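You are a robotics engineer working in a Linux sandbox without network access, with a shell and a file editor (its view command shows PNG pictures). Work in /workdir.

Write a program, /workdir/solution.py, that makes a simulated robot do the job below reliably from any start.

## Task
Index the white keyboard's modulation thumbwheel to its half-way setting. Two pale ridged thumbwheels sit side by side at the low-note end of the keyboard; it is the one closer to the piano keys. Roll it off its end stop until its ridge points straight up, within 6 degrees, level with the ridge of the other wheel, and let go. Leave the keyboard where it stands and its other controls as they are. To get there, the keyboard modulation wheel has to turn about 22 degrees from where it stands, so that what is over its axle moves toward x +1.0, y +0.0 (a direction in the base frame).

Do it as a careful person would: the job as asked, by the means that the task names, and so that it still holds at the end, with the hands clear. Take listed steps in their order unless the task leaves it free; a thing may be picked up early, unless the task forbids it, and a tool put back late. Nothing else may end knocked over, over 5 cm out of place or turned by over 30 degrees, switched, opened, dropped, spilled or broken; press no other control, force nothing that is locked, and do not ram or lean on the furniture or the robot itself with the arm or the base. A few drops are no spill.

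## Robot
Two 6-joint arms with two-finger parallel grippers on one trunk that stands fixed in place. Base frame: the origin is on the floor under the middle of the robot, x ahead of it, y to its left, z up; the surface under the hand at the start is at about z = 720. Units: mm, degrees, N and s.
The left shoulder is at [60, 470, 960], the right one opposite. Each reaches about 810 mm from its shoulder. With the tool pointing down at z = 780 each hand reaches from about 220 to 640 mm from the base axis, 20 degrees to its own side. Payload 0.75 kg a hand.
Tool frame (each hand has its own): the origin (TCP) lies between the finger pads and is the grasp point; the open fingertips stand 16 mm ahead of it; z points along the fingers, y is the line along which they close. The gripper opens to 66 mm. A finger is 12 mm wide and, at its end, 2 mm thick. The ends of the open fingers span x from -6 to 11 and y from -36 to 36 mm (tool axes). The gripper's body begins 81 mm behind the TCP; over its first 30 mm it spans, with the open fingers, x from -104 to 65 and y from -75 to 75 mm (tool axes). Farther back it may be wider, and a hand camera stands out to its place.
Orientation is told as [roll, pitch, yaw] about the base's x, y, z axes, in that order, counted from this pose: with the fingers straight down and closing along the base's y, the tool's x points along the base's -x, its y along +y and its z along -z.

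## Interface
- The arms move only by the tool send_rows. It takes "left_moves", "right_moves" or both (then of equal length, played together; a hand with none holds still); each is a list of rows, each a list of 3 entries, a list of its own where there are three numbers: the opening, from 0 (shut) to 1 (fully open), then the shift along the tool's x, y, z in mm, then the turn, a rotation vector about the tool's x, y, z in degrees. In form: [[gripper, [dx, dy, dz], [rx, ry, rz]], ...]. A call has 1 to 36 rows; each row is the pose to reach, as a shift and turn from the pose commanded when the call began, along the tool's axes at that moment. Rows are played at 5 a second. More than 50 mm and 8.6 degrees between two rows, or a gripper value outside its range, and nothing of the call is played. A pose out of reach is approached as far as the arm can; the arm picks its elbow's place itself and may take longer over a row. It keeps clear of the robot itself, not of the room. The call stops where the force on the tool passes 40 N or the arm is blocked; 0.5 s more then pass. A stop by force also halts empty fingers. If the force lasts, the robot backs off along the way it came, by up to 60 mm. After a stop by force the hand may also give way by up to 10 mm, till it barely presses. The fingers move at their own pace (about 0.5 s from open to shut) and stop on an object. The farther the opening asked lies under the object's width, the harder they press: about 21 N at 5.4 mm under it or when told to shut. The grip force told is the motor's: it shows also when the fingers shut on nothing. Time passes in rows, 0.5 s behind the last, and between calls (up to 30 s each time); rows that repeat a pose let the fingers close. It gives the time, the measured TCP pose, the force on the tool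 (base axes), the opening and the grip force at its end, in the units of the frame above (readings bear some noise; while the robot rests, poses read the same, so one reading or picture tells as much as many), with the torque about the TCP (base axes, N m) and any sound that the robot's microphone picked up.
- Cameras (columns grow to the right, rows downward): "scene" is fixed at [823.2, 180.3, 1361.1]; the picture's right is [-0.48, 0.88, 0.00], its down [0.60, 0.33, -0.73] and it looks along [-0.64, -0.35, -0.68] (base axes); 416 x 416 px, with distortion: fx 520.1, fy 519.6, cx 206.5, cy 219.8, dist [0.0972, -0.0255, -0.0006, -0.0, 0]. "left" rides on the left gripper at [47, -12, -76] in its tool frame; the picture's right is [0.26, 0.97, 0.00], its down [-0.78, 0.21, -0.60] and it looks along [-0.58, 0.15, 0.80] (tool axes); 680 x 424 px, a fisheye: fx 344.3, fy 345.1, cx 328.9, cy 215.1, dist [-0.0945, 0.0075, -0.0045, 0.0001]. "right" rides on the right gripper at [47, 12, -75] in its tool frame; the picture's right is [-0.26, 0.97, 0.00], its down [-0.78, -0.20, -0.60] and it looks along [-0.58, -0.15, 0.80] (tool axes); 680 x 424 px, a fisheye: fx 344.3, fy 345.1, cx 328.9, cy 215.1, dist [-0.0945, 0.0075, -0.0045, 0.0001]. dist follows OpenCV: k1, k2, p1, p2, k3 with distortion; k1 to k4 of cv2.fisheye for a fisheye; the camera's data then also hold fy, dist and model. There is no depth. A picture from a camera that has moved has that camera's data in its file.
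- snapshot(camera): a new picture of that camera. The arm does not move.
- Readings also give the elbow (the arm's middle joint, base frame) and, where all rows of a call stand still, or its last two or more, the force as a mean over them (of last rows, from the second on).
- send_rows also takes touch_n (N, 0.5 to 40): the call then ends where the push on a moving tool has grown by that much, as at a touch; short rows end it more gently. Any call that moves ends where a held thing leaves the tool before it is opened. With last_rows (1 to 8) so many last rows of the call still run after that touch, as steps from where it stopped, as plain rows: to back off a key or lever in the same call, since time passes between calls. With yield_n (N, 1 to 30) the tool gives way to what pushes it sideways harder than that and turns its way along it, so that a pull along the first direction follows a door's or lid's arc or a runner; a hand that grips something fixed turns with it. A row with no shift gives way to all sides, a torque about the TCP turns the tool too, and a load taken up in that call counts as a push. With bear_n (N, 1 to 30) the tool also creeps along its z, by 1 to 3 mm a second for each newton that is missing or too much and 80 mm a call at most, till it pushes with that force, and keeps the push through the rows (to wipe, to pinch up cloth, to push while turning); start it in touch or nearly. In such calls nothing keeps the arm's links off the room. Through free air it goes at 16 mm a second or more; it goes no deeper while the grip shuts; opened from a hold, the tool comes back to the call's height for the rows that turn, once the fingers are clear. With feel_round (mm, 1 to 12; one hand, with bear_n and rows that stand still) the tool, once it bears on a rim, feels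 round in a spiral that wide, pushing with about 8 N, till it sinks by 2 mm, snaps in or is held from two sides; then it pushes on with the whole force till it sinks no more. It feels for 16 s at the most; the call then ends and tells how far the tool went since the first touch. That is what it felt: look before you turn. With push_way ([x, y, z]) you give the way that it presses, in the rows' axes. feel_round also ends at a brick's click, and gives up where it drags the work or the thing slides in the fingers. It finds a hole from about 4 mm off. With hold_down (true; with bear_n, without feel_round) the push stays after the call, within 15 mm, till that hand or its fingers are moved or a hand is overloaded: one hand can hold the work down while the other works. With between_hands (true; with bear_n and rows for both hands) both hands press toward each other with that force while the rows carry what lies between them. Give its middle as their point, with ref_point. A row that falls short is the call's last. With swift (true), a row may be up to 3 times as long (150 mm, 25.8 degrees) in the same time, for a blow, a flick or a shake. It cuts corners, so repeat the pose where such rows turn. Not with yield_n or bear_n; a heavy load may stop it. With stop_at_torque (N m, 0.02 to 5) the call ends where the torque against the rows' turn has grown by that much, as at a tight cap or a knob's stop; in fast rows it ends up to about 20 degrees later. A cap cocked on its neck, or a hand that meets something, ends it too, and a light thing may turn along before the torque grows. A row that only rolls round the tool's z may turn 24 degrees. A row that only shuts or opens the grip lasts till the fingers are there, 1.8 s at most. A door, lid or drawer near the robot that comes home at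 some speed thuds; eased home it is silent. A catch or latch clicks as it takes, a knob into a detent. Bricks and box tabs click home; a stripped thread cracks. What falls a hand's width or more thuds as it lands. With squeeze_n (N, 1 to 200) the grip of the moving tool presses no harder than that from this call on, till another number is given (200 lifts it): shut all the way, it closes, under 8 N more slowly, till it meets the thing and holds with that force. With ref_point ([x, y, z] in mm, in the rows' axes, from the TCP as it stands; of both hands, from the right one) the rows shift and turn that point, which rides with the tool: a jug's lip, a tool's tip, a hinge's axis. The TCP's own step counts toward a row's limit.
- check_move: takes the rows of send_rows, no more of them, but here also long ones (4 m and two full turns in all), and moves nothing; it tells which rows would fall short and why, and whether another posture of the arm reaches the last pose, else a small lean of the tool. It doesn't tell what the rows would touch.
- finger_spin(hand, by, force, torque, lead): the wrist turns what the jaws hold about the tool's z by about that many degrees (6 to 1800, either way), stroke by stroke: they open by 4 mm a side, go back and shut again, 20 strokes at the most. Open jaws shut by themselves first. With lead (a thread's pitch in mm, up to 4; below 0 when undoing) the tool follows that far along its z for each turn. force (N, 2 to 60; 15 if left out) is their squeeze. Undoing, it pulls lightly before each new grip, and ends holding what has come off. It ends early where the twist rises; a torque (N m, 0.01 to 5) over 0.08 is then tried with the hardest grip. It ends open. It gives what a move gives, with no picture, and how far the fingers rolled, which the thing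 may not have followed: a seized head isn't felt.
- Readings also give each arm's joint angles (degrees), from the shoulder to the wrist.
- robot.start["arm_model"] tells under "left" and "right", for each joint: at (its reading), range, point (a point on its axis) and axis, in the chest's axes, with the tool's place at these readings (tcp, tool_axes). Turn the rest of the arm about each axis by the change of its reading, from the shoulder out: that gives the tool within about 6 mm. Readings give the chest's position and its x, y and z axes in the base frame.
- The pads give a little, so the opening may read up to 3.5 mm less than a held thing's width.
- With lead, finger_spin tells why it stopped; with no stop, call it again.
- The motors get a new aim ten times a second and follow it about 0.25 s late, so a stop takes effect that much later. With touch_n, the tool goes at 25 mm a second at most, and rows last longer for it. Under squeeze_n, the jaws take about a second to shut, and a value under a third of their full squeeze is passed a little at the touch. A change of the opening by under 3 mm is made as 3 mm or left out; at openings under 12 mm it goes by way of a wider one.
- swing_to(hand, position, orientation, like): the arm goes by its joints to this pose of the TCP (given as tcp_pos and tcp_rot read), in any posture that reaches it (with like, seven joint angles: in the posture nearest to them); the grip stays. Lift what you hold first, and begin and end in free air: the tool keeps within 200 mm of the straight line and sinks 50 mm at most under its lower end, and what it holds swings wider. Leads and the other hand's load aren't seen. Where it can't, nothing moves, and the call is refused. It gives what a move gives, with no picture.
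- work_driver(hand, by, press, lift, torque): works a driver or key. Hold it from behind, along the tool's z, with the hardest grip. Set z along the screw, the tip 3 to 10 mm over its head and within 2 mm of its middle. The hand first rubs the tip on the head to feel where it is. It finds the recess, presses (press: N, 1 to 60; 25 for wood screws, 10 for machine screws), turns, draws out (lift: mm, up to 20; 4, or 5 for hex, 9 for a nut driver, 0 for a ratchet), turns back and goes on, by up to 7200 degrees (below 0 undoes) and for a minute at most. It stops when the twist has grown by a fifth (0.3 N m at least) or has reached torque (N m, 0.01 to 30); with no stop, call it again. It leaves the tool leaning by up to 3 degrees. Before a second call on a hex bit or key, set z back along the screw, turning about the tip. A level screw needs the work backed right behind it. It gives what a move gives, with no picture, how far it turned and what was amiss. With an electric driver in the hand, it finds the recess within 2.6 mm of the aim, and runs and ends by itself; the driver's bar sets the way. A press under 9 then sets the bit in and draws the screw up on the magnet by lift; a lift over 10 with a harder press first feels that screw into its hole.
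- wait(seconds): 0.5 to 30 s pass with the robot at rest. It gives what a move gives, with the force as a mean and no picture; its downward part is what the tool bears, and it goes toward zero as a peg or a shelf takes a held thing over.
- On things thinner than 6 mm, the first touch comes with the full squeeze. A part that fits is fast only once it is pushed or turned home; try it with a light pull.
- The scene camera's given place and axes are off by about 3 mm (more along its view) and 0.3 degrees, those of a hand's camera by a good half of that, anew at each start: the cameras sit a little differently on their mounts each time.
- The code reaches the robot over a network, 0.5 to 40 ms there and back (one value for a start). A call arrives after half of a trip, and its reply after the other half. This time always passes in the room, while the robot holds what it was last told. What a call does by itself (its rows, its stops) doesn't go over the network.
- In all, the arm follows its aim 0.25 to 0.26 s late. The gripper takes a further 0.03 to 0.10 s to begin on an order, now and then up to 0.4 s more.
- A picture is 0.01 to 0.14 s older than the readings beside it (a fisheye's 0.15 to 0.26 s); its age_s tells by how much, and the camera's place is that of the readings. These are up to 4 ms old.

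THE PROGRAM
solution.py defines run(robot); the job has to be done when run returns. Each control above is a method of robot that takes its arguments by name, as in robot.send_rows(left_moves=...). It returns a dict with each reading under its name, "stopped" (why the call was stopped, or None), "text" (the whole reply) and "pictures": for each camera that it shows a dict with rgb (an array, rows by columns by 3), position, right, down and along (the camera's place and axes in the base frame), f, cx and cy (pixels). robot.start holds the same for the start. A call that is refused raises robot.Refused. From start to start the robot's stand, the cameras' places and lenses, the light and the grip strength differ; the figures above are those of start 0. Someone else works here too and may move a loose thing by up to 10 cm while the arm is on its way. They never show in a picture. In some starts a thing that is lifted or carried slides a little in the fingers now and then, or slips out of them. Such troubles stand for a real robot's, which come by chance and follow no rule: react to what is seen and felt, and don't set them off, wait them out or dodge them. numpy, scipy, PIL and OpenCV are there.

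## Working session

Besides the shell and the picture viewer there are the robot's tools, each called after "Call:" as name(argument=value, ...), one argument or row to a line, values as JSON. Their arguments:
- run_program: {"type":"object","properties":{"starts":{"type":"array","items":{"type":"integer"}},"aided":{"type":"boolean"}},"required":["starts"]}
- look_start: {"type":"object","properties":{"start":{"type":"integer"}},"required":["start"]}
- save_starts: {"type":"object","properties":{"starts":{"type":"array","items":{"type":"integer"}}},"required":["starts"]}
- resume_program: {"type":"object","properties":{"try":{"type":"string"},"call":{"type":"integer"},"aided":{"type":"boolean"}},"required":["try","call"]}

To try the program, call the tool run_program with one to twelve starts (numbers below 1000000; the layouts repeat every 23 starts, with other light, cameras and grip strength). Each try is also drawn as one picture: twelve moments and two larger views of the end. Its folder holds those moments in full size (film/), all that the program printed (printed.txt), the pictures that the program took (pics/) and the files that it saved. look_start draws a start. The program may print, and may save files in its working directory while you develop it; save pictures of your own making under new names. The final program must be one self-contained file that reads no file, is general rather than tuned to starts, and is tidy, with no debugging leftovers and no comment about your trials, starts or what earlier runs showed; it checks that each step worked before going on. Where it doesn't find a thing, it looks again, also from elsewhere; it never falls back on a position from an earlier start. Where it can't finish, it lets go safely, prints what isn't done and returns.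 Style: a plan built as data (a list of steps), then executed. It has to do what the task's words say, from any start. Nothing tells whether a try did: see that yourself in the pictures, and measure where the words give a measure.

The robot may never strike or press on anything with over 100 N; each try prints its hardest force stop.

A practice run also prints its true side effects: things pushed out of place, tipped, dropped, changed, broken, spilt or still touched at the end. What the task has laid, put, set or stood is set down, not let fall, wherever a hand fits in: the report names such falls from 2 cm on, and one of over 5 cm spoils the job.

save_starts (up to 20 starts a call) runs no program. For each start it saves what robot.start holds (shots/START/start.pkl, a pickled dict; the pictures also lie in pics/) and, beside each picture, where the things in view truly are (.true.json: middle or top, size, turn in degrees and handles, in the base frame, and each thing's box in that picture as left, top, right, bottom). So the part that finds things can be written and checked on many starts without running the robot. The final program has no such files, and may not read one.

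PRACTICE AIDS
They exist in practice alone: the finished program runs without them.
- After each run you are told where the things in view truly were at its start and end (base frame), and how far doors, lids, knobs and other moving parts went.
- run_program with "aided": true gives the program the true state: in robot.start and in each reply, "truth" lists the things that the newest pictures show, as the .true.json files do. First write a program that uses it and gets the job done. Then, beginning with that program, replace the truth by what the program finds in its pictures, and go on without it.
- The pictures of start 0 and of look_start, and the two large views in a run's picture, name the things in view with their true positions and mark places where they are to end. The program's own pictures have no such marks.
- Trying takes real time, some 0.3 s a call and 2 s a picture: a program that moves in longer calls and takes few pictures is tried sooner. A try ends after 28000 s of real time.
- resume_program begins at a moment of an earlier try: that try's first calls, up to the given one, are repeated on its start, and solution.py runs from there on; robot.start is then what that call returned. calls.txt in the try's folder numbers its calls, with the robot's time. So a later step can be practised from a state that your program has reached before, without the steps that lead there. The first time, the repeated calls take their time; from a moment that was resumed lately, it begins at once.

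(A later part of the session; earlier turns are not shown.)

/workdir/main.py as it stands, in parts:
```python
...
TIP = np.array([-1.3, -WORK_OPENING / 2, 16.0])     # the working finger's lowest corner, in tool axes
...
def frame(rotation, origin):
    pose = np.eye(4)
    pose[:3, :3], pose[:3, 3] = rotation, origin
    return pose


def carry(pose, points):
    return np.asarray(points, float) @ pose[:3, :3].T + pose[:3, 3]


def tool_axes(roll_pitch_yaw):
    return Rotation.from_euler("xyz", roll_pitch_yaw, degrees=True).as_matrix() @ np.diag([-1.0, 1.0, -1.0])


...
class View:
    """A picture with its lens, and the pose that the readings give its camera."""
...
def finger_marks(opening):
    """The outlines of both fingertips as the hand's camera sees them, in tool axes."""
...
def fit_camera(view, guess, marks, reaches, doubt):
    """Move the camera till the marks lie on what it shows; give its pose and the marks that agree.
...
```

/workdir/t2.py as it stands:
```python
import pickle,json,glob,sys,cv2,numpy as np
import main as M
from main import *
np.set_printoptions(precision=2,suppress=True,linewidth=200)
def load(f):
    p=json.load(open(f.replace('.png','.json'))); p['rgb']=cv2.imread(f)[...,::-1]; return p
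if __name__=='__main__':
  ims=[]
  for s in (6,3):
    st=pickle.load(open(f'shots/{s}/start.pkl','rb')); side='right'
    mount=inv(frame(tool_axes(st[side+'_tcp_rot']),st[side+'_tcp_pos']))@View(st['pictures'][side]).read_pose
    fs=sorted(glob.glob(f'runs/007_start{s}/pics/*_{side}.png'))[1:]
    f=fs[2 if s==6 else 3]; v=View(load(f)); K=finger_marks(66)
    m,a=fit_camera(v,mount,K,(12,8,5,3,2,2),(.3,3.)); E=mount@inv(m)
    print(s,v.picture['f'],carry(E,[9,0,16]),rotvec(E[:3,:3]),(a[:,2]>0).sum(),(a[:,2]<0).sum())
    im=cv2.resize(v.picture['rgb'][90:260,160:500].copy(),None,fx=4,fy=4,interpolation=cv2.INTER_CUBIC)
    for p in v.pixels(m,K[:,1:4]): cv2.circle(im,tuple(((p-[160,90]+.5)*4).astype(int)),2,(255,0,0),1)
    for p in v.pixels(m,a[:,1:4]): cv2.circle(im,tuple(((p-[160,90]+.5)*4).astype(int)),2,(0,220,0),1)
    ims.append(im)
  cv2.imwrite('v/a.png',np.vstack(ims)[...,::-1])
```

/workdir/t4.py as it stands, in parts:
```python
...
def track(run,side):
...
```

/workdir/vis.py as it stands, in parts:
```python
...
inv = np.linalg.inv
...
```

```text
truly, parts that move: keyboard modulation wheel turns from -22 (shut) to 22 (open) degrees: -22 at the start, -22 to 0.4 on the way, 0.4 at the end; mono synth tune knob turns from 0 (shut) to 280 (open) degrees: 60 at the start, 60 to 60 on the way, 60 at the end; mono synth tone button slides from 0 (shut) to 2 (open) mm: -0 at the start, -0 to -0 on the way, -0 at the end; mono synth detune knob turns from 0 (shut) to 280 (open) degrees: 150 at the start, 150 to 150 on the way, 150 at the end; mono synth noise knob turns from 0 (shut) to 280 (open) degrees: 30 at the start, 30 to 30 on the way, 30 at the end; mono synth sub wave knob turns from 0 (shut) to 280 (open) degrees: 140 at the start, 140 to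 140 on the way, 140 at the end; mono synth sub octave knob turns from 0 (shut) to 280 (open) degrees: 70 at the start, 70 to 70 on the way, 70 at the end; mono synth width knob turns from 0 (shut) to 280 (open) degrees: 140 at the start, 140 to 140 on the way, 140 at the end
Done: the ridge stands +0.3 degrees from that of the other wheel.

start 104: the program ran to its end; ended at 49 s after 65 calls; force stops 0; side effects: none; picture: runs/013_start104/film.png
truly, at the start (base frame, mm): keyboard modulation wheel middle [499.0, -10.0, 759.0], turned to -22.0 degrees (shut -22.0, open 22.0); mono synth tune knob middle [524.0, 152.0, 772.0], turned to 60.0 degrees (shut 0.0, open 280.0); mono synth noise knob middle [554.0, 122.0, 780.0], turned to 30.0 degrees (shut 0.0, open 280.0); mono synth detune knob middle [553.0, 152.0, 780.0], turned to 150.0 degrees (shut 0.0, open 280.0); middle d key middle [497.0, -235.0, 750.0], turned to -0.0 degrees (shut 0.0, open 4.0); middle c key middle [498.0, -213.0, 750.0], turned to -0.0 degrees (shut 0.0, open 4.0); low b key middle [497.0, -196.0, 750.0], turned to -0.0 degrees (shut 0.0, open 4.0); middle e key middle [498.0, -257.0, 750.0], turned to -0.0 degrees (shut 0.0, open 4.0); low a key middle [496.0, -174.0, 750.0], turned to -0.0 degrees (shut 0.0, open 4.0); mono synth sub wave knob middle [553.0, 182.0, 780.0], turned to 140.0 degrees (shut 0.0, open 280.0); mono synth tone button middle [526.0, 197.0, 766.0], slid to -0.0 (shut 0.0, open 2.0); middle f key middle [497.0, -274.0, 750.0], turned to -0.0 degrees (shut 0.0, open 4.0); middle c sharp key middle [521.0, -223.0, 755.0], turned to -0.0 degrees (shut 0.0, open 4.0); middle d sharp key middle [521.0, -246.0, 755.0], turned to -0.0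 degrees (shut 0.0, open 4.0); low a sharp key middle [521.0, -186.0, 755.0], turned to -0.0 degrees (shut 0.0, open 4.0); low g key middle [496.0, -153.0, 750.0], turned to -0.0 degrees (shut 0.0, open 4.0)
truly, at the end (base frame, mm): keyboard modulation wheel middle [509.0, -10.0, 760.0], turned to 2.1 degrees (shut -22.0, open 22.0); keyboard scale button middle [488.0, -42.0, 760.0], slid to -0.0 (shut 0.0, open 2.0); keyboard chord button middle [508.0, -42.0, 760.0], slid to -0.0 (shut 0.0, open 2.0); keyboard bend wheel middle [508.0, 18.0, 760.0], turned to 0.0 degrees (shut -22.0, open 22.0); low c key middle [498.0, -70.0, 750.0], turned to -0.0 degrees (shut 0.0, open 4.0); keyboard arpeggio button middle [528.0, -42.0, 760.0], slid to -0.0 (shut 0.0, open 2.0); low d key middle [497.0, -92.0, 750.0], turned to -0.0 degrees (shut 0.0, open 4.0); low c sharp key middle [521.0, -81.0, 755.0], turned to -0.0 degrees (shut 0.0, open 4.0); low e key middle [498.0, -114.0, 750.0], turned to -0.0 degrees (shut 0.0, open 4.0); low d sharp key middle [521.0, -103.0, 755.0], turned to -0.0 degrees (shut 0.0, open 4.0); low f key middle [497.0, -131.0, 750.0], turned to -0.0 degrees (shut 0.0, open 4.0); keyboard octave up button middle [572.0, -2.0, 760.0], slid to -0.0 (shut 0.0, open 2.0); keyboard octave down button middle [572.0, 24.0, 760.0], slid to -0.0 (shut 0.0, open 2.0); low f sharp key middle [521.0, -141.0, 755.0], turned to -0.0 degrees (shut 0.0, open 4.0); low g key middle [496.0, -153.0, 750.0], turned to -0.0 degrees (shut 0.0, open 4.0); keyboard gate knob middle [588.0, -65.0, 766.0], turned to 170.0 degrees (shut 0.0, open 280.0)
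truly, parts that move: keyboard modulation wheel turns from -22 (shut) to 22 (open) degrees: -22 at the start, -22 to 2.1 on the way, 2.1 at the end; mono synth tune knob turns from 0 (shut) to 280 (open) degrees: 60 at the start, 60 to 60 on the way, 60 at the end; mono synth noise knob turns from 0 (shut) to 280 (open) degrees: 30 at the start, 30 to 30 on the way, 30 at the end; mono synth detune knob turns from 0 (shut) to 280 (open) degrees: 150 at the start, 150 to 150 on the way, 150 at the end; middle d key turns from 0 (shut) to 4 (open) degrees: -0 at the start, -0 to -0 on the way, -0 at the end; middle c key turns from 0 (shut) to 4 (open) degrees: -0 at the start, -0 to -0 on the way, -0 at the end; low b key turns from 0 (shut) to 4 (open) degrees: -0 at the start, -0 to -0 on the way, -0 at the end; middle e key turns from 0 (shut) to 4 (open) degrees: -0 at the start, -0 to -0 on the way, -0 at the end
Done: the ridge stands +2.0 degrees from that of the other wheel.

start 105: the program ran to its end; ended at 48 s after 61 calls; force stops 0; side effects: none; picture: runs/013_start105/film.png
truly, at the start (base frame, mm): keyboard modulation wheel middle [499.0, -10.0, 759.0], turned to -22.0 degrees (shut -22.0, open 22.0); mono synth tune knob middle [524.0, 152.0, 772.0], turned to 60.0 degrees (shut 0.0, open 280.0); mono synth noise knob middle [554.0, 122.0, 780.0], turned to 30.0 degrees (shut 0.0, open 280.0); mono synth detune knob middle [553.0, 152.0, 780.0], turned to 150.0 degrees (shut 0.0, open 280.0); mono synth tone button middle [526.0, 197.0, 766.0], slid to -0.0 (shut 0.0, open 2.0); mono synth sub wave knob middle [553.0, 182.0, 780.0], turned to 140.0 degrees (shut 0.0, open 280.0); mono synth sub octave knob middle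 [552.0, 212.0, 780.0], turned to 70.0 degrees (shut 0.0, open 280.0); mono synth level knob middle [583.0, 123.0, 790.0], turned to 200.0 degrees (shut 0.0, open 280.0); mono synth width knob middle [583.0, 153.0, 790.0], turned to 140.0 degrees (shut 0.0, open 280.0); keyboard bend wheel middle [508.0, 18.0, 760.0], turned to 0.0 degrees (shut -22.0, open 22.0); mono synth wave knob middle [582.0, 183.0, 790.0], turned to 70.0 degrees (shut 0.0, open 280.0); mono synth slope switch middle [521.0, 268.0, 773.0], turned to -0.0 degrees (shut 0.0, open 44.0); mono synth drive knob middle [549.0, 248.0, 780.0], turned to 60.0 degrees (shut 0.0, open 280.0); mono synth range knob middle [582.0, 213.0, 790.0], turned to 140.0 degrees (shut 0.0, open 280.0); mono synth resonance knob middle [548.0, 280.0, 780.0], turned to 80.0 degrees (shut 0.0, open 280.0); keyboard scale button middle [488.0, -42.0, 760.0], slid to -0.0 (shut 0.0, open 2.0)
truly, at the end (base frame, mm): keyboard modulation wheel middle [508.0, -10.0, 760.0], turned to -0.2 degrees (shut -22.0, open 22.0); keyboard scale button middle [488.0, -42.0, 760.0], slid to -0.0 (shut 0.0, open 2.0); keyboard chord button middle [508.0, -42.0, 760.0], slid to -0.0 (shut 0.0, open 2.0); keyboard bend wheel middle [508.0, 18.0, 760.0], turned to 0.0 degrees (shut -22.0, open 22.0); keyboard arpeggio button middle [528.0, -42.0, 760.0], slid to -0.0 (shut 0.0, open 2.0); low c key middle [498.0, -70.0, 750.0], turned to -0.0 degrees (shut 0.0, open 4.0); low d key middle [497.0, -92.0, 750.0], turned to -0.0 degrees (shut 0.0, open 4.0); low c sharp key middle [521.0, -81.0, 755.0], turned to -0.0 degrees (shut 0.0, open 4.0); low e key middle [498.0, -114.0, 750.0], turned to -0.0 degrees (shut 0.0, open 4.0); low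 d sharp key middle [521.0, -103.0, 755.0], turned to -0.0 degrees (shut 0.0, open 4.0); low f key middle [497.0, -131.0, 750.0], turned to -0.0 degrees (shut 0.0, open 4.0); keyboard octave up button middle [572.0, -2.0, 760.0], slid to -0.0 (shut 0.0, open 2.0); keyboard octave down button middle [572.0, 24.0, 760.0], slid to -0.0 (shut 0.0, open 2.0); low f sharp key middle [521.0, -141.0, 755.0], turned to -0.0 degrees (shut 0.0, open 4.0); keyboard gate knob middle [588.0, -65.0, 766.0], turned to 170.0 degrees (shut 0.0, open 280.0); low g key middle [496.0, -153.0, 750.0], turned to -0.0 degrees (shut 0.0, open 4.0)
truly, parts that move: keyboard modulation wheel turns from -22 (shut) to 22 (open) degrees: -22 at the start, -22 to -0.2 on the way, -0.2 at the end; mono synth tune knob turns from 0 (shut) to 280 (open) degrees: 60 at the start, 60 to 60 on the way, 60 at the end; mono synth noise knob turns from 0 (shut) to 280 (open) degrees: 30 at the start, 30 to 30 on the way, 30 at the end; mono synth detune knob turns from 0 (shut) to 280 (open) degrees: 150 at the start, 150 to 150 on the way, 150 at the end; mono synth tone button slides from 0 (shut) to 2 (open) mm: -0 at the start, -0 to -0 on the way, -0 at the end; mono synth sub wave knob turns from 0 (shut) to 280 (open) degrees: 140 at the start, 140 to 140 on the way, 140 at the end; mono synth sub octave knob turns from 0 (shut) to 280 (open) degrees: 70 at the start, 70 to 70 on the way, 70 at the end; mono synth level knob turns from 0 (shut) to 280 (open) degrees: 200 at the start, 200 to 200 on the way, 200 at the end
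Done: the ridge stands -0.3 degrees from that of the other wheel.

start 106: the program ran to its end; ended at 59 s after 81 calls; force stops 0; side effects: none; picture: runs/013_start106/film.png
truly, at the start (base frame, mm): keyboard modulation wheel middle [499.0, -10.0, 759.0], turned to -22.0 degrees (shut -22.0, open 22.0); mono synth tune knob middle [524.0, 151.0, 772.0], turned to 60.0 degrees (shut 0.0, open 280.0); mono synth noise knob middle [554.0, 122.0, 780.0], turned to 30.0 degrees (shut 0.0, open 280.0); mono synth detune knob middle [553.0, 152.0, 780.0], turned to 150.0 degrees (shut 0.0, open 280.0); mono synth tone button middle [526.0, 196.0, 766.0], slid to -0.0 (shut 0.0, open 2.0); mono synth sub wave knob middle [553.0, 182.0, 780.0], turned to 140.0 degrees (shut 0.0, open 280.0); mono synth sub octave knob middle [552.0, 212.0, 780.0], turned to 70.0 degrees (shut 0.0, open 280.0); mono synth level knob middle [583.0, 122.0, 790.0], turned to 200.0 degrees (shut 0.0, open 280.0); mono synth width knob middle [583.0, 152.0, 790.0], turned to 140.0 degrees (shut 0.0, open 280.0); keyboard bend wheel middle [508.0, 18.0, 760.0], turned to 0.0 degrees (shut -22.0, open 22.0); mono synth wave knob middle [582.0, 182.0, 790.0], turned to 70.0 degrees (shut 0.0, open 280.0); mono synth drive knob middle [549.0, 248.0, 780.0], turned to 60.0 degrees (shut 0.0, open 280.0); mono synth range knob middle [582.0, 212.0, 790.0], turned to 140.0 degrees (shut 0.0, open 280.0); keyboard scale button middle [488.0, -42.0, 760.0], slid to -0.0 (shut 0.0, open 2.0); mono synth cutoff knob middle [579.0, 264.0, 789.0], turned to 120.0 degrees (shut 0.0, open 280.0); keyboard octave down button middle [572.0, 24.0, 760.0], slid to -0.0 (shut 0.0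, open 2.0)
truly, at the end (base frame, mm): keyboard modulation wheel middle [508.0, -10.0, 760.0], turned to -0.8 degrees (shut -22.0, open 22.0); keyboard scale button middle [488.0, -42.0, 760.0], slid to -0.0 (shut 0.0, open 2.0); keyboard chord button middle [508.0, -42.0, 760.0], slid to -0.0 (shut 0.0, open 2.0); keyboard bend wheel middle [508.0, 18.0, 760.0], turned to 0.0 degrees (shut -22.0, open 22.0); keyboard arpeggio button middle [528.0, -42.0, 760.0], slid to -0.0 (shut 0.0, open 2.0); low c key middle [498.0, -70.0, 750.0], turned to -0.0 degrees (shut 0.0, open 4.0); low d key middle [497.0, -92.0, 750.0], turned to -0.0 degrees (shut 0.0, open 4.0); low c sharp key middle [521.0, -81.0, 755.0], turned to -0.0 degrees (shut 0.0, open 4.0); low e key middle [498.0, -114.0, 750.0], turned to -0.0 degrees (shut 0.0, open 4.0); low d sharp key middle [521.0, -104.0, 755.0], turned to -0.0 degrees (shut 0.0, open 4.0); low f key middle [497.0, -131.0, 750.0], turned to -0.0 degrees (shut 0.0, open 4.0); keyboard octave up button middle [572.0, -2.0, 760.0], slid to -0.0 (shut 0.0, open 2.0); keyboard octave down button middle [572.0, 24.0, 760.0], slid to -0.0 (shut 0.0, open 2.0); low f sharp key middle [521.0, -141.0, 755.0], turned to -0.0 degrees (shut 0.0, open 4.0); keyboard gate knob middle [588.0, -65.0, 766.0], turned to 170.0 degrees (shut 0.0, open 280.0); low g key middle [496.0, -153.0, 750.0], turned to -0.0 degrees (shut 0.0, open 4.0)
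truly, parts that move: keyboard modulation wheel turns from -22 (shut) to 22 (open) degrees: -22 at the start, -22 to -0.8 on the way, -0.8 at the end; mono synth tune knob turns from 0 (shut) to 280 (open) degrees: 60 at the start, 60 to 60 on the way, 60 at the end; mono synth noise knob turns from 0 (shut) to 280 (open) degrees: 30 at the start, 30 to 30 on the way, 30 at the end; mono synth detune knob turns from 0 (shut) to 280 (open) degrees: 150 at the start, 150 to 150 on the way, 150 at the end; mono synth tone button slides from 0 (shut) to 2 (open) mm: -0 at the start, -0 to -0 on the way, -0 at the end; mono synth sub wave knob turns from 0 (shut) to 280 (open) degrees: 140 at the start, 140 to 140 on the way, 140 at the end; mono synth sub octave knob turns from 0 (shut) to 280 (open) degrees: 70 at the start, 70 to 70 on the way, 70 at the end; mono synth level knob turns from 0 (shut) to 280 (open) degrees: 200 at the start, 200 to 200 on the way, 200 at the end
Setback in 'find the fingertips': the hand does not settle where it is sent
Done: the ridge stands -0.8 degrees from that of the other wheel.

start 107: the program ran to its end; ended at 57 s after 77 calls; force stops 0; side effects: none; picture: runs/013_start107/film.png
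truly, at the start (base frame, mm): keyboard modulation wheel middle [499.0, -10.0, 759.0], turned to -22.0 degrees (shut -22.0, open 22.0); low a key middle [496.0, -174.0, 750.0], turned to -0.0 degrees (shut 0.0, open 4.0); low b key middle [497.0, -196.0, 750.0], turned to -0.0 degrees (shut 0.0, open 4.0); low g key middle [496.0, -153.0, 750.0], turned to -0.0 degrees (shut 0.0, open 4.0); middle c key middle [498.0, -213.0, 750.0], turned to -0.0 degrees (shut 0.0, open 4.0); low f key middle [497.0, -131.0, 750.0], turned to -0.0 degrees (shut 0.0, open 4.0); middle d key middle [497.0, -235.0, 750.0], turned to -0.0 degrees (shut 0.0, open 4.0); low a sharp key middle [521.0, -186.0, 755.0], turned to -0.0 degrees (shut 0.0, open 4.0); low g sharp key middle [521.0, -164.0, 755.0], turned to -0.0 degrees (shut 0.0, open 4.0); low e key middle [498.0, -114.0, 750.0], turned to -0.0 degrees (shut 0.0, open 4.0); middle e key middle [498.0, -257.0, 750.0], turned to -0.0 degrees (shut 0.0, open 4.0); low f sharp key middle [521.0, -141.0, 755.0], turned to -0.0 degrees (shut 0.0, open 4.0); middle c sharp key middle [521.0, -224.0, 755.0], turned to -0.0 degrees (shut 0.0, open 4.0); low d key middle [497.0, -92.0, 750.0], turned to -0.0 degrees (shut 0.0, open 4.0); middle d sharp key middle [521.0, -246.0, 755.0], turned to -0.0 degrees (shut 0.0, open 4.0); middle f key middle [497.0, -274.0, 750.0], turned to -0.0 degrees (shut 0.0, open 4.0)
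truly, at the end (base frame, mm): keyboard modulation wheel middle [508.0, -10.0, 760.0], turned to 0.2 degrees (shut -22.0, open 22.0); keyboard scale button middle [488.0, -42.0, 760.0], slid to -0.0 (shut 0.0, open 2.0); keyboard chord button middle [508.0, -42.0, 760.0], slid to -0.0 (shut 0.0, open 2.0); keyboard bend wheel middle [508.0, 18.0, 760.0], turned to 0.0 degrees (shut -22.0, open 22.0); keyboard arpeggio button middle [528.0, -42.0, 760.0], slid to -0.0 (shut 0.0, open 2.0); low c key middle [498.0, -70.0, 750.0], turned to -0.0 degrees (shut 0.0, open 4.0); low d key middle [497.0, -92.0, 750.0], turned to -0.0 degrees (shut 0.0, open 4.0); low c sharp key middle [521.0, -81.0, 755.0], turned to -0.0 degrees (shut 0.0, open 4.0); low e key middle [498.0, -114.0, 750.0], turned to -0.0 degrees (shut 0.0, open 4.0); low d sharp key middle [521.0, -104.0, 755.0], turned to -0.0 degrees (shut 0.0, open 4.0); low f key middle [497.0, -131.0, 750.0], turned to -0.0 degrees (shut 0.0, open 4.0); keyboard octave up button middle [572.0, -2.0, 760.0], slid to -0.0 (shut 0.0, open 2.0); keyboard octave down button middle [572.0, 24.0, 760.0], slid to -0.0 (shut 0.0, open 2.0); low f sharp key middle [521.0, -141.0, 755.0], turned to -0.0 degrees (shut 0.0, open 4.0); keyboard gate knob middle [588.0, -65.0, 766.0], turned to 170.0 degrees (shut 0.0, open 280.0); low g key middle [496.0, -153.0, 750.0], turned to -0.0 degrees (shut 0.0, open 4.0)
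truly, parts that move: keyboard modulation wheel turns from -22 (shut) to 22 (open) degrees: -22 at the start, -22 to 0.2 on the way, 0.2 at the end; low a key turns from 0 (shut) to 4 (open) degrees: -0 at the start, -0 to -0 on the way, -0 at the end; low b key turns from 0 (shut) to 4 (open) degrees: -0 at the start, -0 to -0 on the way, -0 at the end; low g key turns from 0 (shut) to 4 (open) degrees: -0 at the start, -0 to -0 on the way, -0 at the end; middle c key turns from 0 (shut) to 4 (open) degrees: -0 at the start, -0 to -0 on the way, -0 at the end; low f key turns from 0 (shut) to 4 (open) degrees: -0 at the start, -0 to -0 on the way, -0 at the end; middle d key turns from 0 (shut) to 4 (open) degrees: -0 at the start, -0 to -0 on the way, -0 at the end; low a sharp key turns from 0 (shut) to 4 (open) degrees: -0 at the start, -0 to -0 on the way, -0 at the end
Done: the ridge stands +0.1 degrees from that of the other wheel.

start 108: the program ran to its end; ended at 47 s after 61 calls; force stops 0; side effects: none; picture: runs/013_start108/film.png
truly, at the start (base frame, mm): keyboard modulation wheel middle [499.0, -10.0, 759.0], turned to -22.0 degrees (shut -22.0, open 22.0); keyboard scale button middle [488.0, -42.0, 760.0], slid to -0.0 (shut 0.0, open 2.0); low f key middle [497.0, -131.0, 750.0], turned to -0.0 degrees (shut 0.0, open 4.0); low e key middle [498.0, -114.0, 750.0], turned to -0.0 degrees (shut 0.0, open 4.0); low d key middle [497.0, -92.0, 750.0], turned to -0.0 degrees (shut 0.0, open 4.0); low g key middle [496.0, -153.0, 750.0], turned to -0.0 degrees (shut 0.0, open 4.0); low c key middle [498.0, -70.0, 750.0], turned to -0.0 degrees (shut 0.0, open 4.0); low a key middle [496.0, -174.0, 750.0], turned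 to -0.0 degrees (shut 0.0, open 4.0); keyboard chord button middle [508.0, -42.0, 760.0], slid to -0.0 (shut 0.0, open 2.0); low d sharp key middle [521.0, -104.0, 755.0], turned to -0.0 degrees (shut 0.0, open 4.0); low f sharp key middle [521.0, -141.0, 755.0], turned to -0.0 degrees (shut 0.0, open 4.0); low b key middle [497.0, -196.0, 750.0], turned to -0.0 degrees (shut 0.0, open 4.0); low c sharp key middle [521.0, -81.0, 755.0], turned to -0.0 degrees (shut 0.0, open 4.0); low g sharp key middle [521.0, -164.0, 755.0], turned to -0.0 degrees (shut 0.0, open 4.0); middle c key middle [498.0, -213.0, 750.0], turned to -0.0 degrees (shut 0.0, open 4.0); low a sharp key middle [521.0, -186.0, 755.0], turned to -0.0 degrees (shut 0.0, open 4.0)
truly, at the end (base frame, mm): keyboard modulation wheel middle [508.0, -10.0, 760.0], turned to 0.9 degrees (shut -22.0, open 22.0); keyboard scale button middle [488.0, -42.0, 760.0], slid to -0.0 (shut 0.0, open 2.0); keyboard chord button middle [508.0, -42.0, 760.0], slid to -0.0 (shut 0.0, open 2.0); keyboard bend wheel middle [508.0, 18.0, 760.0], turned to 0.0 degrees (shut -22.0, open 22.0); keyboard arpeggio button middle [528.0, -42.0, 760.0], slid to -0.0 (shut 0.0, open 2.0); low c key middle [498.0, -70.0, 750.0], turned to -0.0 degrees (shut 0.0, open 4.0); low d key middle [497.0, -92.0, 750.0], turned to -0.0 degrees (shut 0.0, open 4.0); low c sharp key middle [521.0, -81.0, 755.0], turned to -0.0 degrees (shut 0.0, open 4.0); low e key middle [498.0, -114.0, 750.0], turned to -0.0 degrees (shut 0.0, open 4.0); low d sharp key middle [521.0, -104.0, 755.0], turned to -0.0 degrees (shut 0.0, open 4.0); low f key middle [497.0, -131.0, 750.0], turned to -0.0 degrees (shut 0.0, open 4.0); keyboard octave up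 button middle [572.0, -2.0, 760.0], slid to -0.0 (shut 0.0, open 2.0); keyboard octave down button middle [572.0, 24.0, 760.0], slid to -0.0 (shut 0.0, open 2.0); low f sharp key middle [521.0, -141.0, 755.0], turned to -0.0 degrees (shut 0.0, open 4.0); low g key middle [496.0, -153.0, 750.0], turned to -0.0 degrees (shut 0.0, open 4.0); keyboard gate knob middle [588.0, -65.0, 766.0], turned to 170.0 degrees (shut 0.0, open 280.0)
truly, parts that move: keyboard modulation wheel turns from -22 (shut) to 22 (open) degrees: -22 at the start, -22 to 0.9 on the way, 0.9 at the end; keyboard scale button slides from 0 (shut) to 2 (open) mm: -0 at the start, -0 to -0 on the way, -0 at the end; low f key turns from 0 (shut) to 4 (open) degrees: -0 at the start, -0 to -0 on the way, -0 at the end; low e key turns from 0 (shut) to 4 (open) degrees: -0 at the start, -0 to -0 on the way, -0 at the end; low d key turns from 0 (shut) to 4 (open) degrees: -0 at the start, -0 to -0 on the way, -0 at the end; low g key turns from 0 (shut) to 4 (open) degrees: -0 at the start, -0 to -0 on the way, -0 at the end; low c key turns from 0 (shut) to 4 (open) degrees: -0 at the start, -0 to -0 on the way, -0 at the end; low a key turns from 0 (shut) to 4 (open) degrees: -0 at the start, -0 to -0 on the way, -0 at the end
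Done: the ridge stands +0.9 degrees from that of the other wheel.

start 109: the program ran to its end; ended at 56 s after 81 calls; force stops 0; side effects: none; picture: runs/013_start109/film.png
truly, at the start (base frame, mm): keyboard modulation wheel middle [499.0, -10.0, 759.0], turned to -22.0 degrees (shut -22.0, open 22.0); low a key middle [496.0, -174.0, 750.0], turned to -0.0 degrees (shut 0.0, open 4.0); low b key middle [497.0, -196.0, 750.0], turned to -0.0 degrees (shut 0.0, open 4.0); middle c key middle [498.0, -213.0, 750.0], turned to -0.0 degrees (shut 0.0, open 4.0); low g key middle [496.0, -153.0, 750.0], turned to -0.0 degrees (shut 0.0, open 4.0); middle d key middle [497.0, -235.0, 750.0], turned to -0.0 degrees (shut 0.0, open 4.0); low f key middle [497.0, -131.0, 750.0], turned to -0.0 degrees (shut 0.0, open 4.0); low a sharp key middle [521.0, -186.0, 755.0], turned to -0.0 degrees (shut 0.0, open 4.0); low g sharp key middle [521.0, -164.0, 755.0], turned to -0.0 degrees (shut 0.0, open 4.0); mono synth tune knob middle [524.0, 151.0, 772.0], turned to 60.0 degrees (shut 0.0, open 280.0); middle c sharp key middle [521.0, -224.0, 755.0], turned to -0.0 degrees (shut 0.0, open 4.0); middle e key middle [498.0, -257.0, 750.0], turned to -0.0 degrees (shut 0.0, open 4.0); low e key middle [498.0, -114.0, 750.0], turned to -0.0 degrees (shut 0.0, open 4.0); low f sharp key middle [521.0, -141.0, 755.0], turned to -0.0 degrees (shut 0.0, open 4.0); middle d sharp key middle [521.0, -246.0, 755.0], turned to -0.0 degrees (shut 0.0, open 4.0); middle f key middle [497.0, -274.0, 750.0], turned to -0.0 degrees (shut 0.0, open 4.0)
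truly, at the end (base frame, mm): keyboard modulation wheel middle [509.0, -10.0, 760.0], turned to 1.4 degrees (shut -22.0, open 22.0); keyboard scale button middle [488.0, -42.0, 760.0], slid to -0.0 (shut 0.0, open 2.0); keyboard chord button middle [508.0, -42.0, 760.0], slid to -0.0 (shut 0.0, open 2.0); keyboard bend wheel middle [508.0, 18.0, 760.0], turned to 0.0 degrees (shut -22.0, open 22.0); keyboard arpeggio button middle [528.0, -42.0, 760.0], slid to -0.0 (shut 0.0, open 2.0); low c key middle [498.0, -70.0, 750.0], turned to -0.0 degrees (shut 0.0, open 4.0); low d key middle [497.0, -92.0, 750.0], turned to -0.0 degrees (shut 0.0, open 4.0); low c sharp key middle [521.0, -81.0, 755.0], turned to -0.0 degrees (shut 0.0, open 4.0); low e key middle [498.0, -114.0, 750.0], turned to -0.0 degrees (shut 0.0, open 4.0); low d sharp key middle [521.0, -104.0, 755.0], turned to -0.0 degrees (shut 0.0, open 4.0); low f key middle [497.0, -131.0, 750.0], turned to -0.0 degrees (shut 0.0, open 4.0); keyboard octave up button middle [572.0, -2.0, 760.0], slid to -0.0 (shut 0.0, open 2.0); keyboard octave down button middle [572.0, 24.0, 760.0], slid to -0.0 (shut 0.0, open 2.0); low f sharp key middle [521.0, -141.0, 755.0], turned to -0.0 degrees (shut 0.0, open 4.0); keyboard gate knob middle [588.0, -65.0, 766.0], turned to 170.0 degrees (shut 0.0, open 280.0); low g key middle [496.0, -153.0, 750.0], turned to -0.0 degrees (shut 0.0, open 4.0)
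truly, parts that move: keyboard modulation wheel turns from -22 (shut) to 22 (open) degrees: -22 at the start, -22 to 1.4 on the way, 1.4 at the end; low a key turns from 0 (shut) to 4 (open) degrees: -0 at the start, -0 to -0 on the way, -0 at the end; low b key turns from 0 (shut) to 4 (open) degrees: -0 at the start, -0 to -0 on the way, -0 at the end; middle c key turns from 0 (shut) to 4 (open) degrees: -0 at the start, -0 to -0 on the way, -0 at the end; low g key turns from 0 (shut) to 4 (open) degrees: -0 at the start, -0 to -0 on the way, -0 at the end; middle d key turns from 0 (shut) to 4 (open) degrees: -0 at the start, -0 to -0 on the way, -0 at the end; low f key turns from 0 (shut) to 4 (open) degrees: -0 at the start, -0 to -0 on the way, -0 at the end; low a sharp key turns from 0 (shut) to 4 (open) degrees: -0 at the start, -0 to -0 on the way, -0 at the end
Done: the ridge stands +1.3 degrees from that of the other wheel.

start 110: the program ran to its end; ended at 50 s after 67 calls; force stops 0; side effects: none; picture: runs/013_start110/film.png
truly, at the start (base frame, mm): keyboard modulation wheel middle [499.0, -10.0, 759.0], turned to -22.0 degrees (shut -22.0, open 22.0); mono synth tune knob middle [524.0, 151.0, 772.0], turned to 60.0 degrees (shut 0.0, open 280.0); mono synth tone button middle [526.0, 196.0, 766.0], slid to -0.0 (shut 0.0, open 2.0); mono synth sub wave knob middle [553.0, 182.0, 780.0], turned to 140.0 degrees (shut 0.0, open 280.0); mono synth detune knob middle [553.0, 152.0, 780.0], turned to 150.0 degrees (shut 0.0, open 280.0); mono synth sub octave knob middle [552.0, 212.0, 780.0], turned to 70.0 degrees (shut 0.0, open 280.0); mono synth noise knob middle [554.0, 122.0, 780.0], turned to 30.0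 degrees (shut 0.0, open 280.0); mono synth drive knob middle [549.0, 248.0, 780.0], turned to 60.0 degrees (shut 0.0, open 280.0); mono synth wave knob middle [582.0, 182.0, 790.0], turned to 70.0 degrees (shut 0.0, open 280.0); mono synth width knob middle [583.0, 152.0, 790.0], turned to 140.0 degrees (shut 0.0, open 280.0); mono synth range knob middle [582.0, 212.0, 790.0], turned to 140.0 degrees (shut 0.0, open 280.0); mono synth resonance knob middle [548.0, 280.0, 780.0], turned to 80.0 degrees (shut 0.0, open 280.0); mono synth level knob middle [583.0, 122.0, 790.0], turned to 200.0 degrees (shut 0.0, open 280.0); mono synth cutoff knob middle [579.0, 264.0, 789.0], turned to 120.0 degrees (shut 0.0, open 280.0); mono synth drift knob middle [550.0, 316.0, 780.0], turned to 90.0 degrees (shut 0.0, open 280.0); keyboard bend wheel middle [508.0, 18.0, 760.0], turned to 0.0 degrees (shut -22.0, open 22.0)
truly, at the end (base frame, mm): keyboard modulation wheel middle [509.0, -10.0, 760.0], turned to 1.7 degrees (shut -22.0, open 22.0); keyboard scale button middle [488.0, -42.0, 760.0], slid to -0.0 (shut 0.0, open 2.0); keyboard chord button middle [508.0, -42.0, 760.0], slid to -0.0 (shut 0.0, open 2.0); keyboard bend wheel middle [508.0, 18.0, 760.0], turned to 0.0 degrees (shut -22.0, open 22.0); keyboard arpeggio button middle [528.0, -42.0, 760.0], slid to -0.0 (shut 0.0, open 2.0); low c key middle [498.0, -70.0, 750.0], turned to -0.0 degrees (shut 0.0, open 4.0); low d key middle [497.0, -92.0, 750.0], turned to -0.0 degrees (shut 0.0, open 4.0); low c sharp key middle [521.0, -81.0, 755.0], turned to -0.0 degrees (shut 0.0, open 4.0); low e key middle [498.0, -114.0, 750.0], turned to -0.0 degrees (shut 0.0, open 4.0); low d sharp key middle [521.0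, -104.0, 755.0], turned to -0.0 degrees (shut 0.0, open 4.0); low f key middle [497.0, -131.0, 750.0], turned to -0.0 degrees (shut 0.0, open 4.0); keyboard octave up button middle [572.0, -2.0, 760.0], slid to -0.0 (shut 0.0, open 2.0); keyboard octave down button middle [572.0, 24.0, 760.0], slid to -0.0 (shut 0.0, open 2.0); low f sharp key middle [521.0, -141.0, 755.0], turned to -0.0 degrees (shut 0.0, open 4.0); low g key middle [496.0, -153.0, 750.0], turned to -0.0 degrees (shut 0.0, open 4.0); keyboard gate knob middle [588.0, -65.0, 766.0], turned to 170.0 degrees (shut 0.0, open 280.0)
truly, parts that move: keyboard modulation wheel turns from -22 (shut) to 22 (open) degrees: -22 at the start, -22 to 1.7 on the way, 1.7 at the end; mono synth tune knob turns from 0 (shut) to 280 (open) degrees: 60 at the start, 60 to 60 on the way, 60 at the end; mono synth tone button slides from 0 (shut) to 2 (open) mm: -0 at the start, -0 to -0 on the way, -0 at the end; mono synth sub wave knob turns from 0 (shut) to 280 (open) degrees: 140 at the start, 140 to 140 on the way, 140 at the end; mono synth detune knob turns from 0 (shut) to 280 (open) degrees: 150 at the start, 150 to 150 on the way, 150 at the end; mono synth sub octave knob turns from 0 (shut) to 280 (open) degrees: 70 at the start, 70 to 70 on the way, 70 at the end; mono synth noise knob turns from 0 (shut) to 280 (open) degrees: 30 at the start, 30 to 30 on the way, 30 at the end; mono synth drive knob turns from 0 (shut) to 280 (open) degrees: 60 at the start, 60 to 60 on the way, 60 at the end
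Done: the ridge stands +1.6 degrees from that of the other wheel.
```

```bash
cd /workdir && cat > t10.py <<'P'
import sys
from t4 import *
def tips(run):
    side=max(('left','right'),key=lambda s:len(glob.glob(f'{run}/pics/*_{s}.png')))
    st=pickle.load(open('shots/0/start.pkl','rb'))
    mount=inv(frame(tool_axes(st[side+'_tcp_rot']),st[side+'_tcp_pos']))@View(st['pictures'][side]).read_pose
    T=[t for t in track(run,side) if t[2] is not None]
    for f,v,cam in T[1:8]:
        if 135<cam[2,3]<152:
            m,a=fit_camera(v,mount,finger_marks(44),(12,8,5,3,2,2),(.3,3.))
            if min((a[:,2]>0).sum(),(a[:,2]<0).sum())>=16: mount=m; break
    return side,np.array([carry(cam@inv(mount),TIP) for f,v,cam in T])
if __name__=='__main__':
  for r in sys.argv[1:]:
    side,P=tips(r)
    n=np.argmax((P[:,0]>-12)&(P[:,2]<17))
    print(r[-3:],side[0],' '.join('(%.0f %.0f %.0f)'%tuple(p) for p in P[:n+1]))
P
OMP_NUM_THREADS=1 python3 t10.py runs/013_start*
```

```text
101 r (-65 9 100) (-42 17 46) (-51 2 73) (-54 1 71) (-40 -1 46) (-36 2 38) (-24 1 26) (-16 2 19) (-10 1 15)
102 l (-49 8 100) (-37 13 48) (-40 17 41) (-54 7 66) (-36 -1 59) (-33 -2 42) (-32 0 37) (-26 5 23) (-22 -0 23) (-16 3 19) (-11 2 14)
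103 r (-49 -14 95) (-40 16 42) (-53 3 73) (-38 -0 60) (-35 1 38) (-22 0 26) (-16 1 19) (-11 2 15)
104 r (-64 10 104) (-44 23 39) (-39 22 38) (-53 1 67) (-40 4 57) (-35 3 38) (-22 2 26) (-16 2 20) (-11 0 14)
105 r (-49 -20 95) (-40 17 43) (-56 6 71) (-40 4 57) (-34 2 39) (-22 1 26) (-17 2 20) (-11 1 14)
106 r (-60 7 100) (-41 21 42) (-36 22 41) (-39 16 33) (-39 14 34) (-39 16 38) (-58 11 80) (-41 18 64) (-39 20 43) (-51 4 72) (-38 4 60) (-34 4 41) (-32 4 40) (-32 1 35) (-25 -3 24) (-22 3 25) (-17 2 19) (-12 1 15)
107 r (-62 -5 95) (-41 18 40) (-52 4 74) (-55 2 71) (-37 4 53) (-32 4 43) (-32 4 39) (-32 1 35) (-26 -3 23) (-23 3 23) (-17 1 21) (-11 2 14)
108 r (-47 -2 98) (-40 20 41) (-51 -0 71) (-35 -1 59) (-33 2 40) (-25 1 25) (-16 2 20) (-12 2 15)
109 r (-53 7 97) (-41 16 41) (-49 7 71) (-55 1 66) (-35 5 59) (-34 7 43) (-34 2 36) (-24 -3 23) (-21 1 23) (-17 2 20) (-11 1 14)
110 r (-62 3 99) (-40 20 41) (-38 19 39) (-49 7 72) (-57 0 66) (-35 2 62) (-33 3 40) (-24 -0 24) (-16 1 19) (-11 1 14)
```

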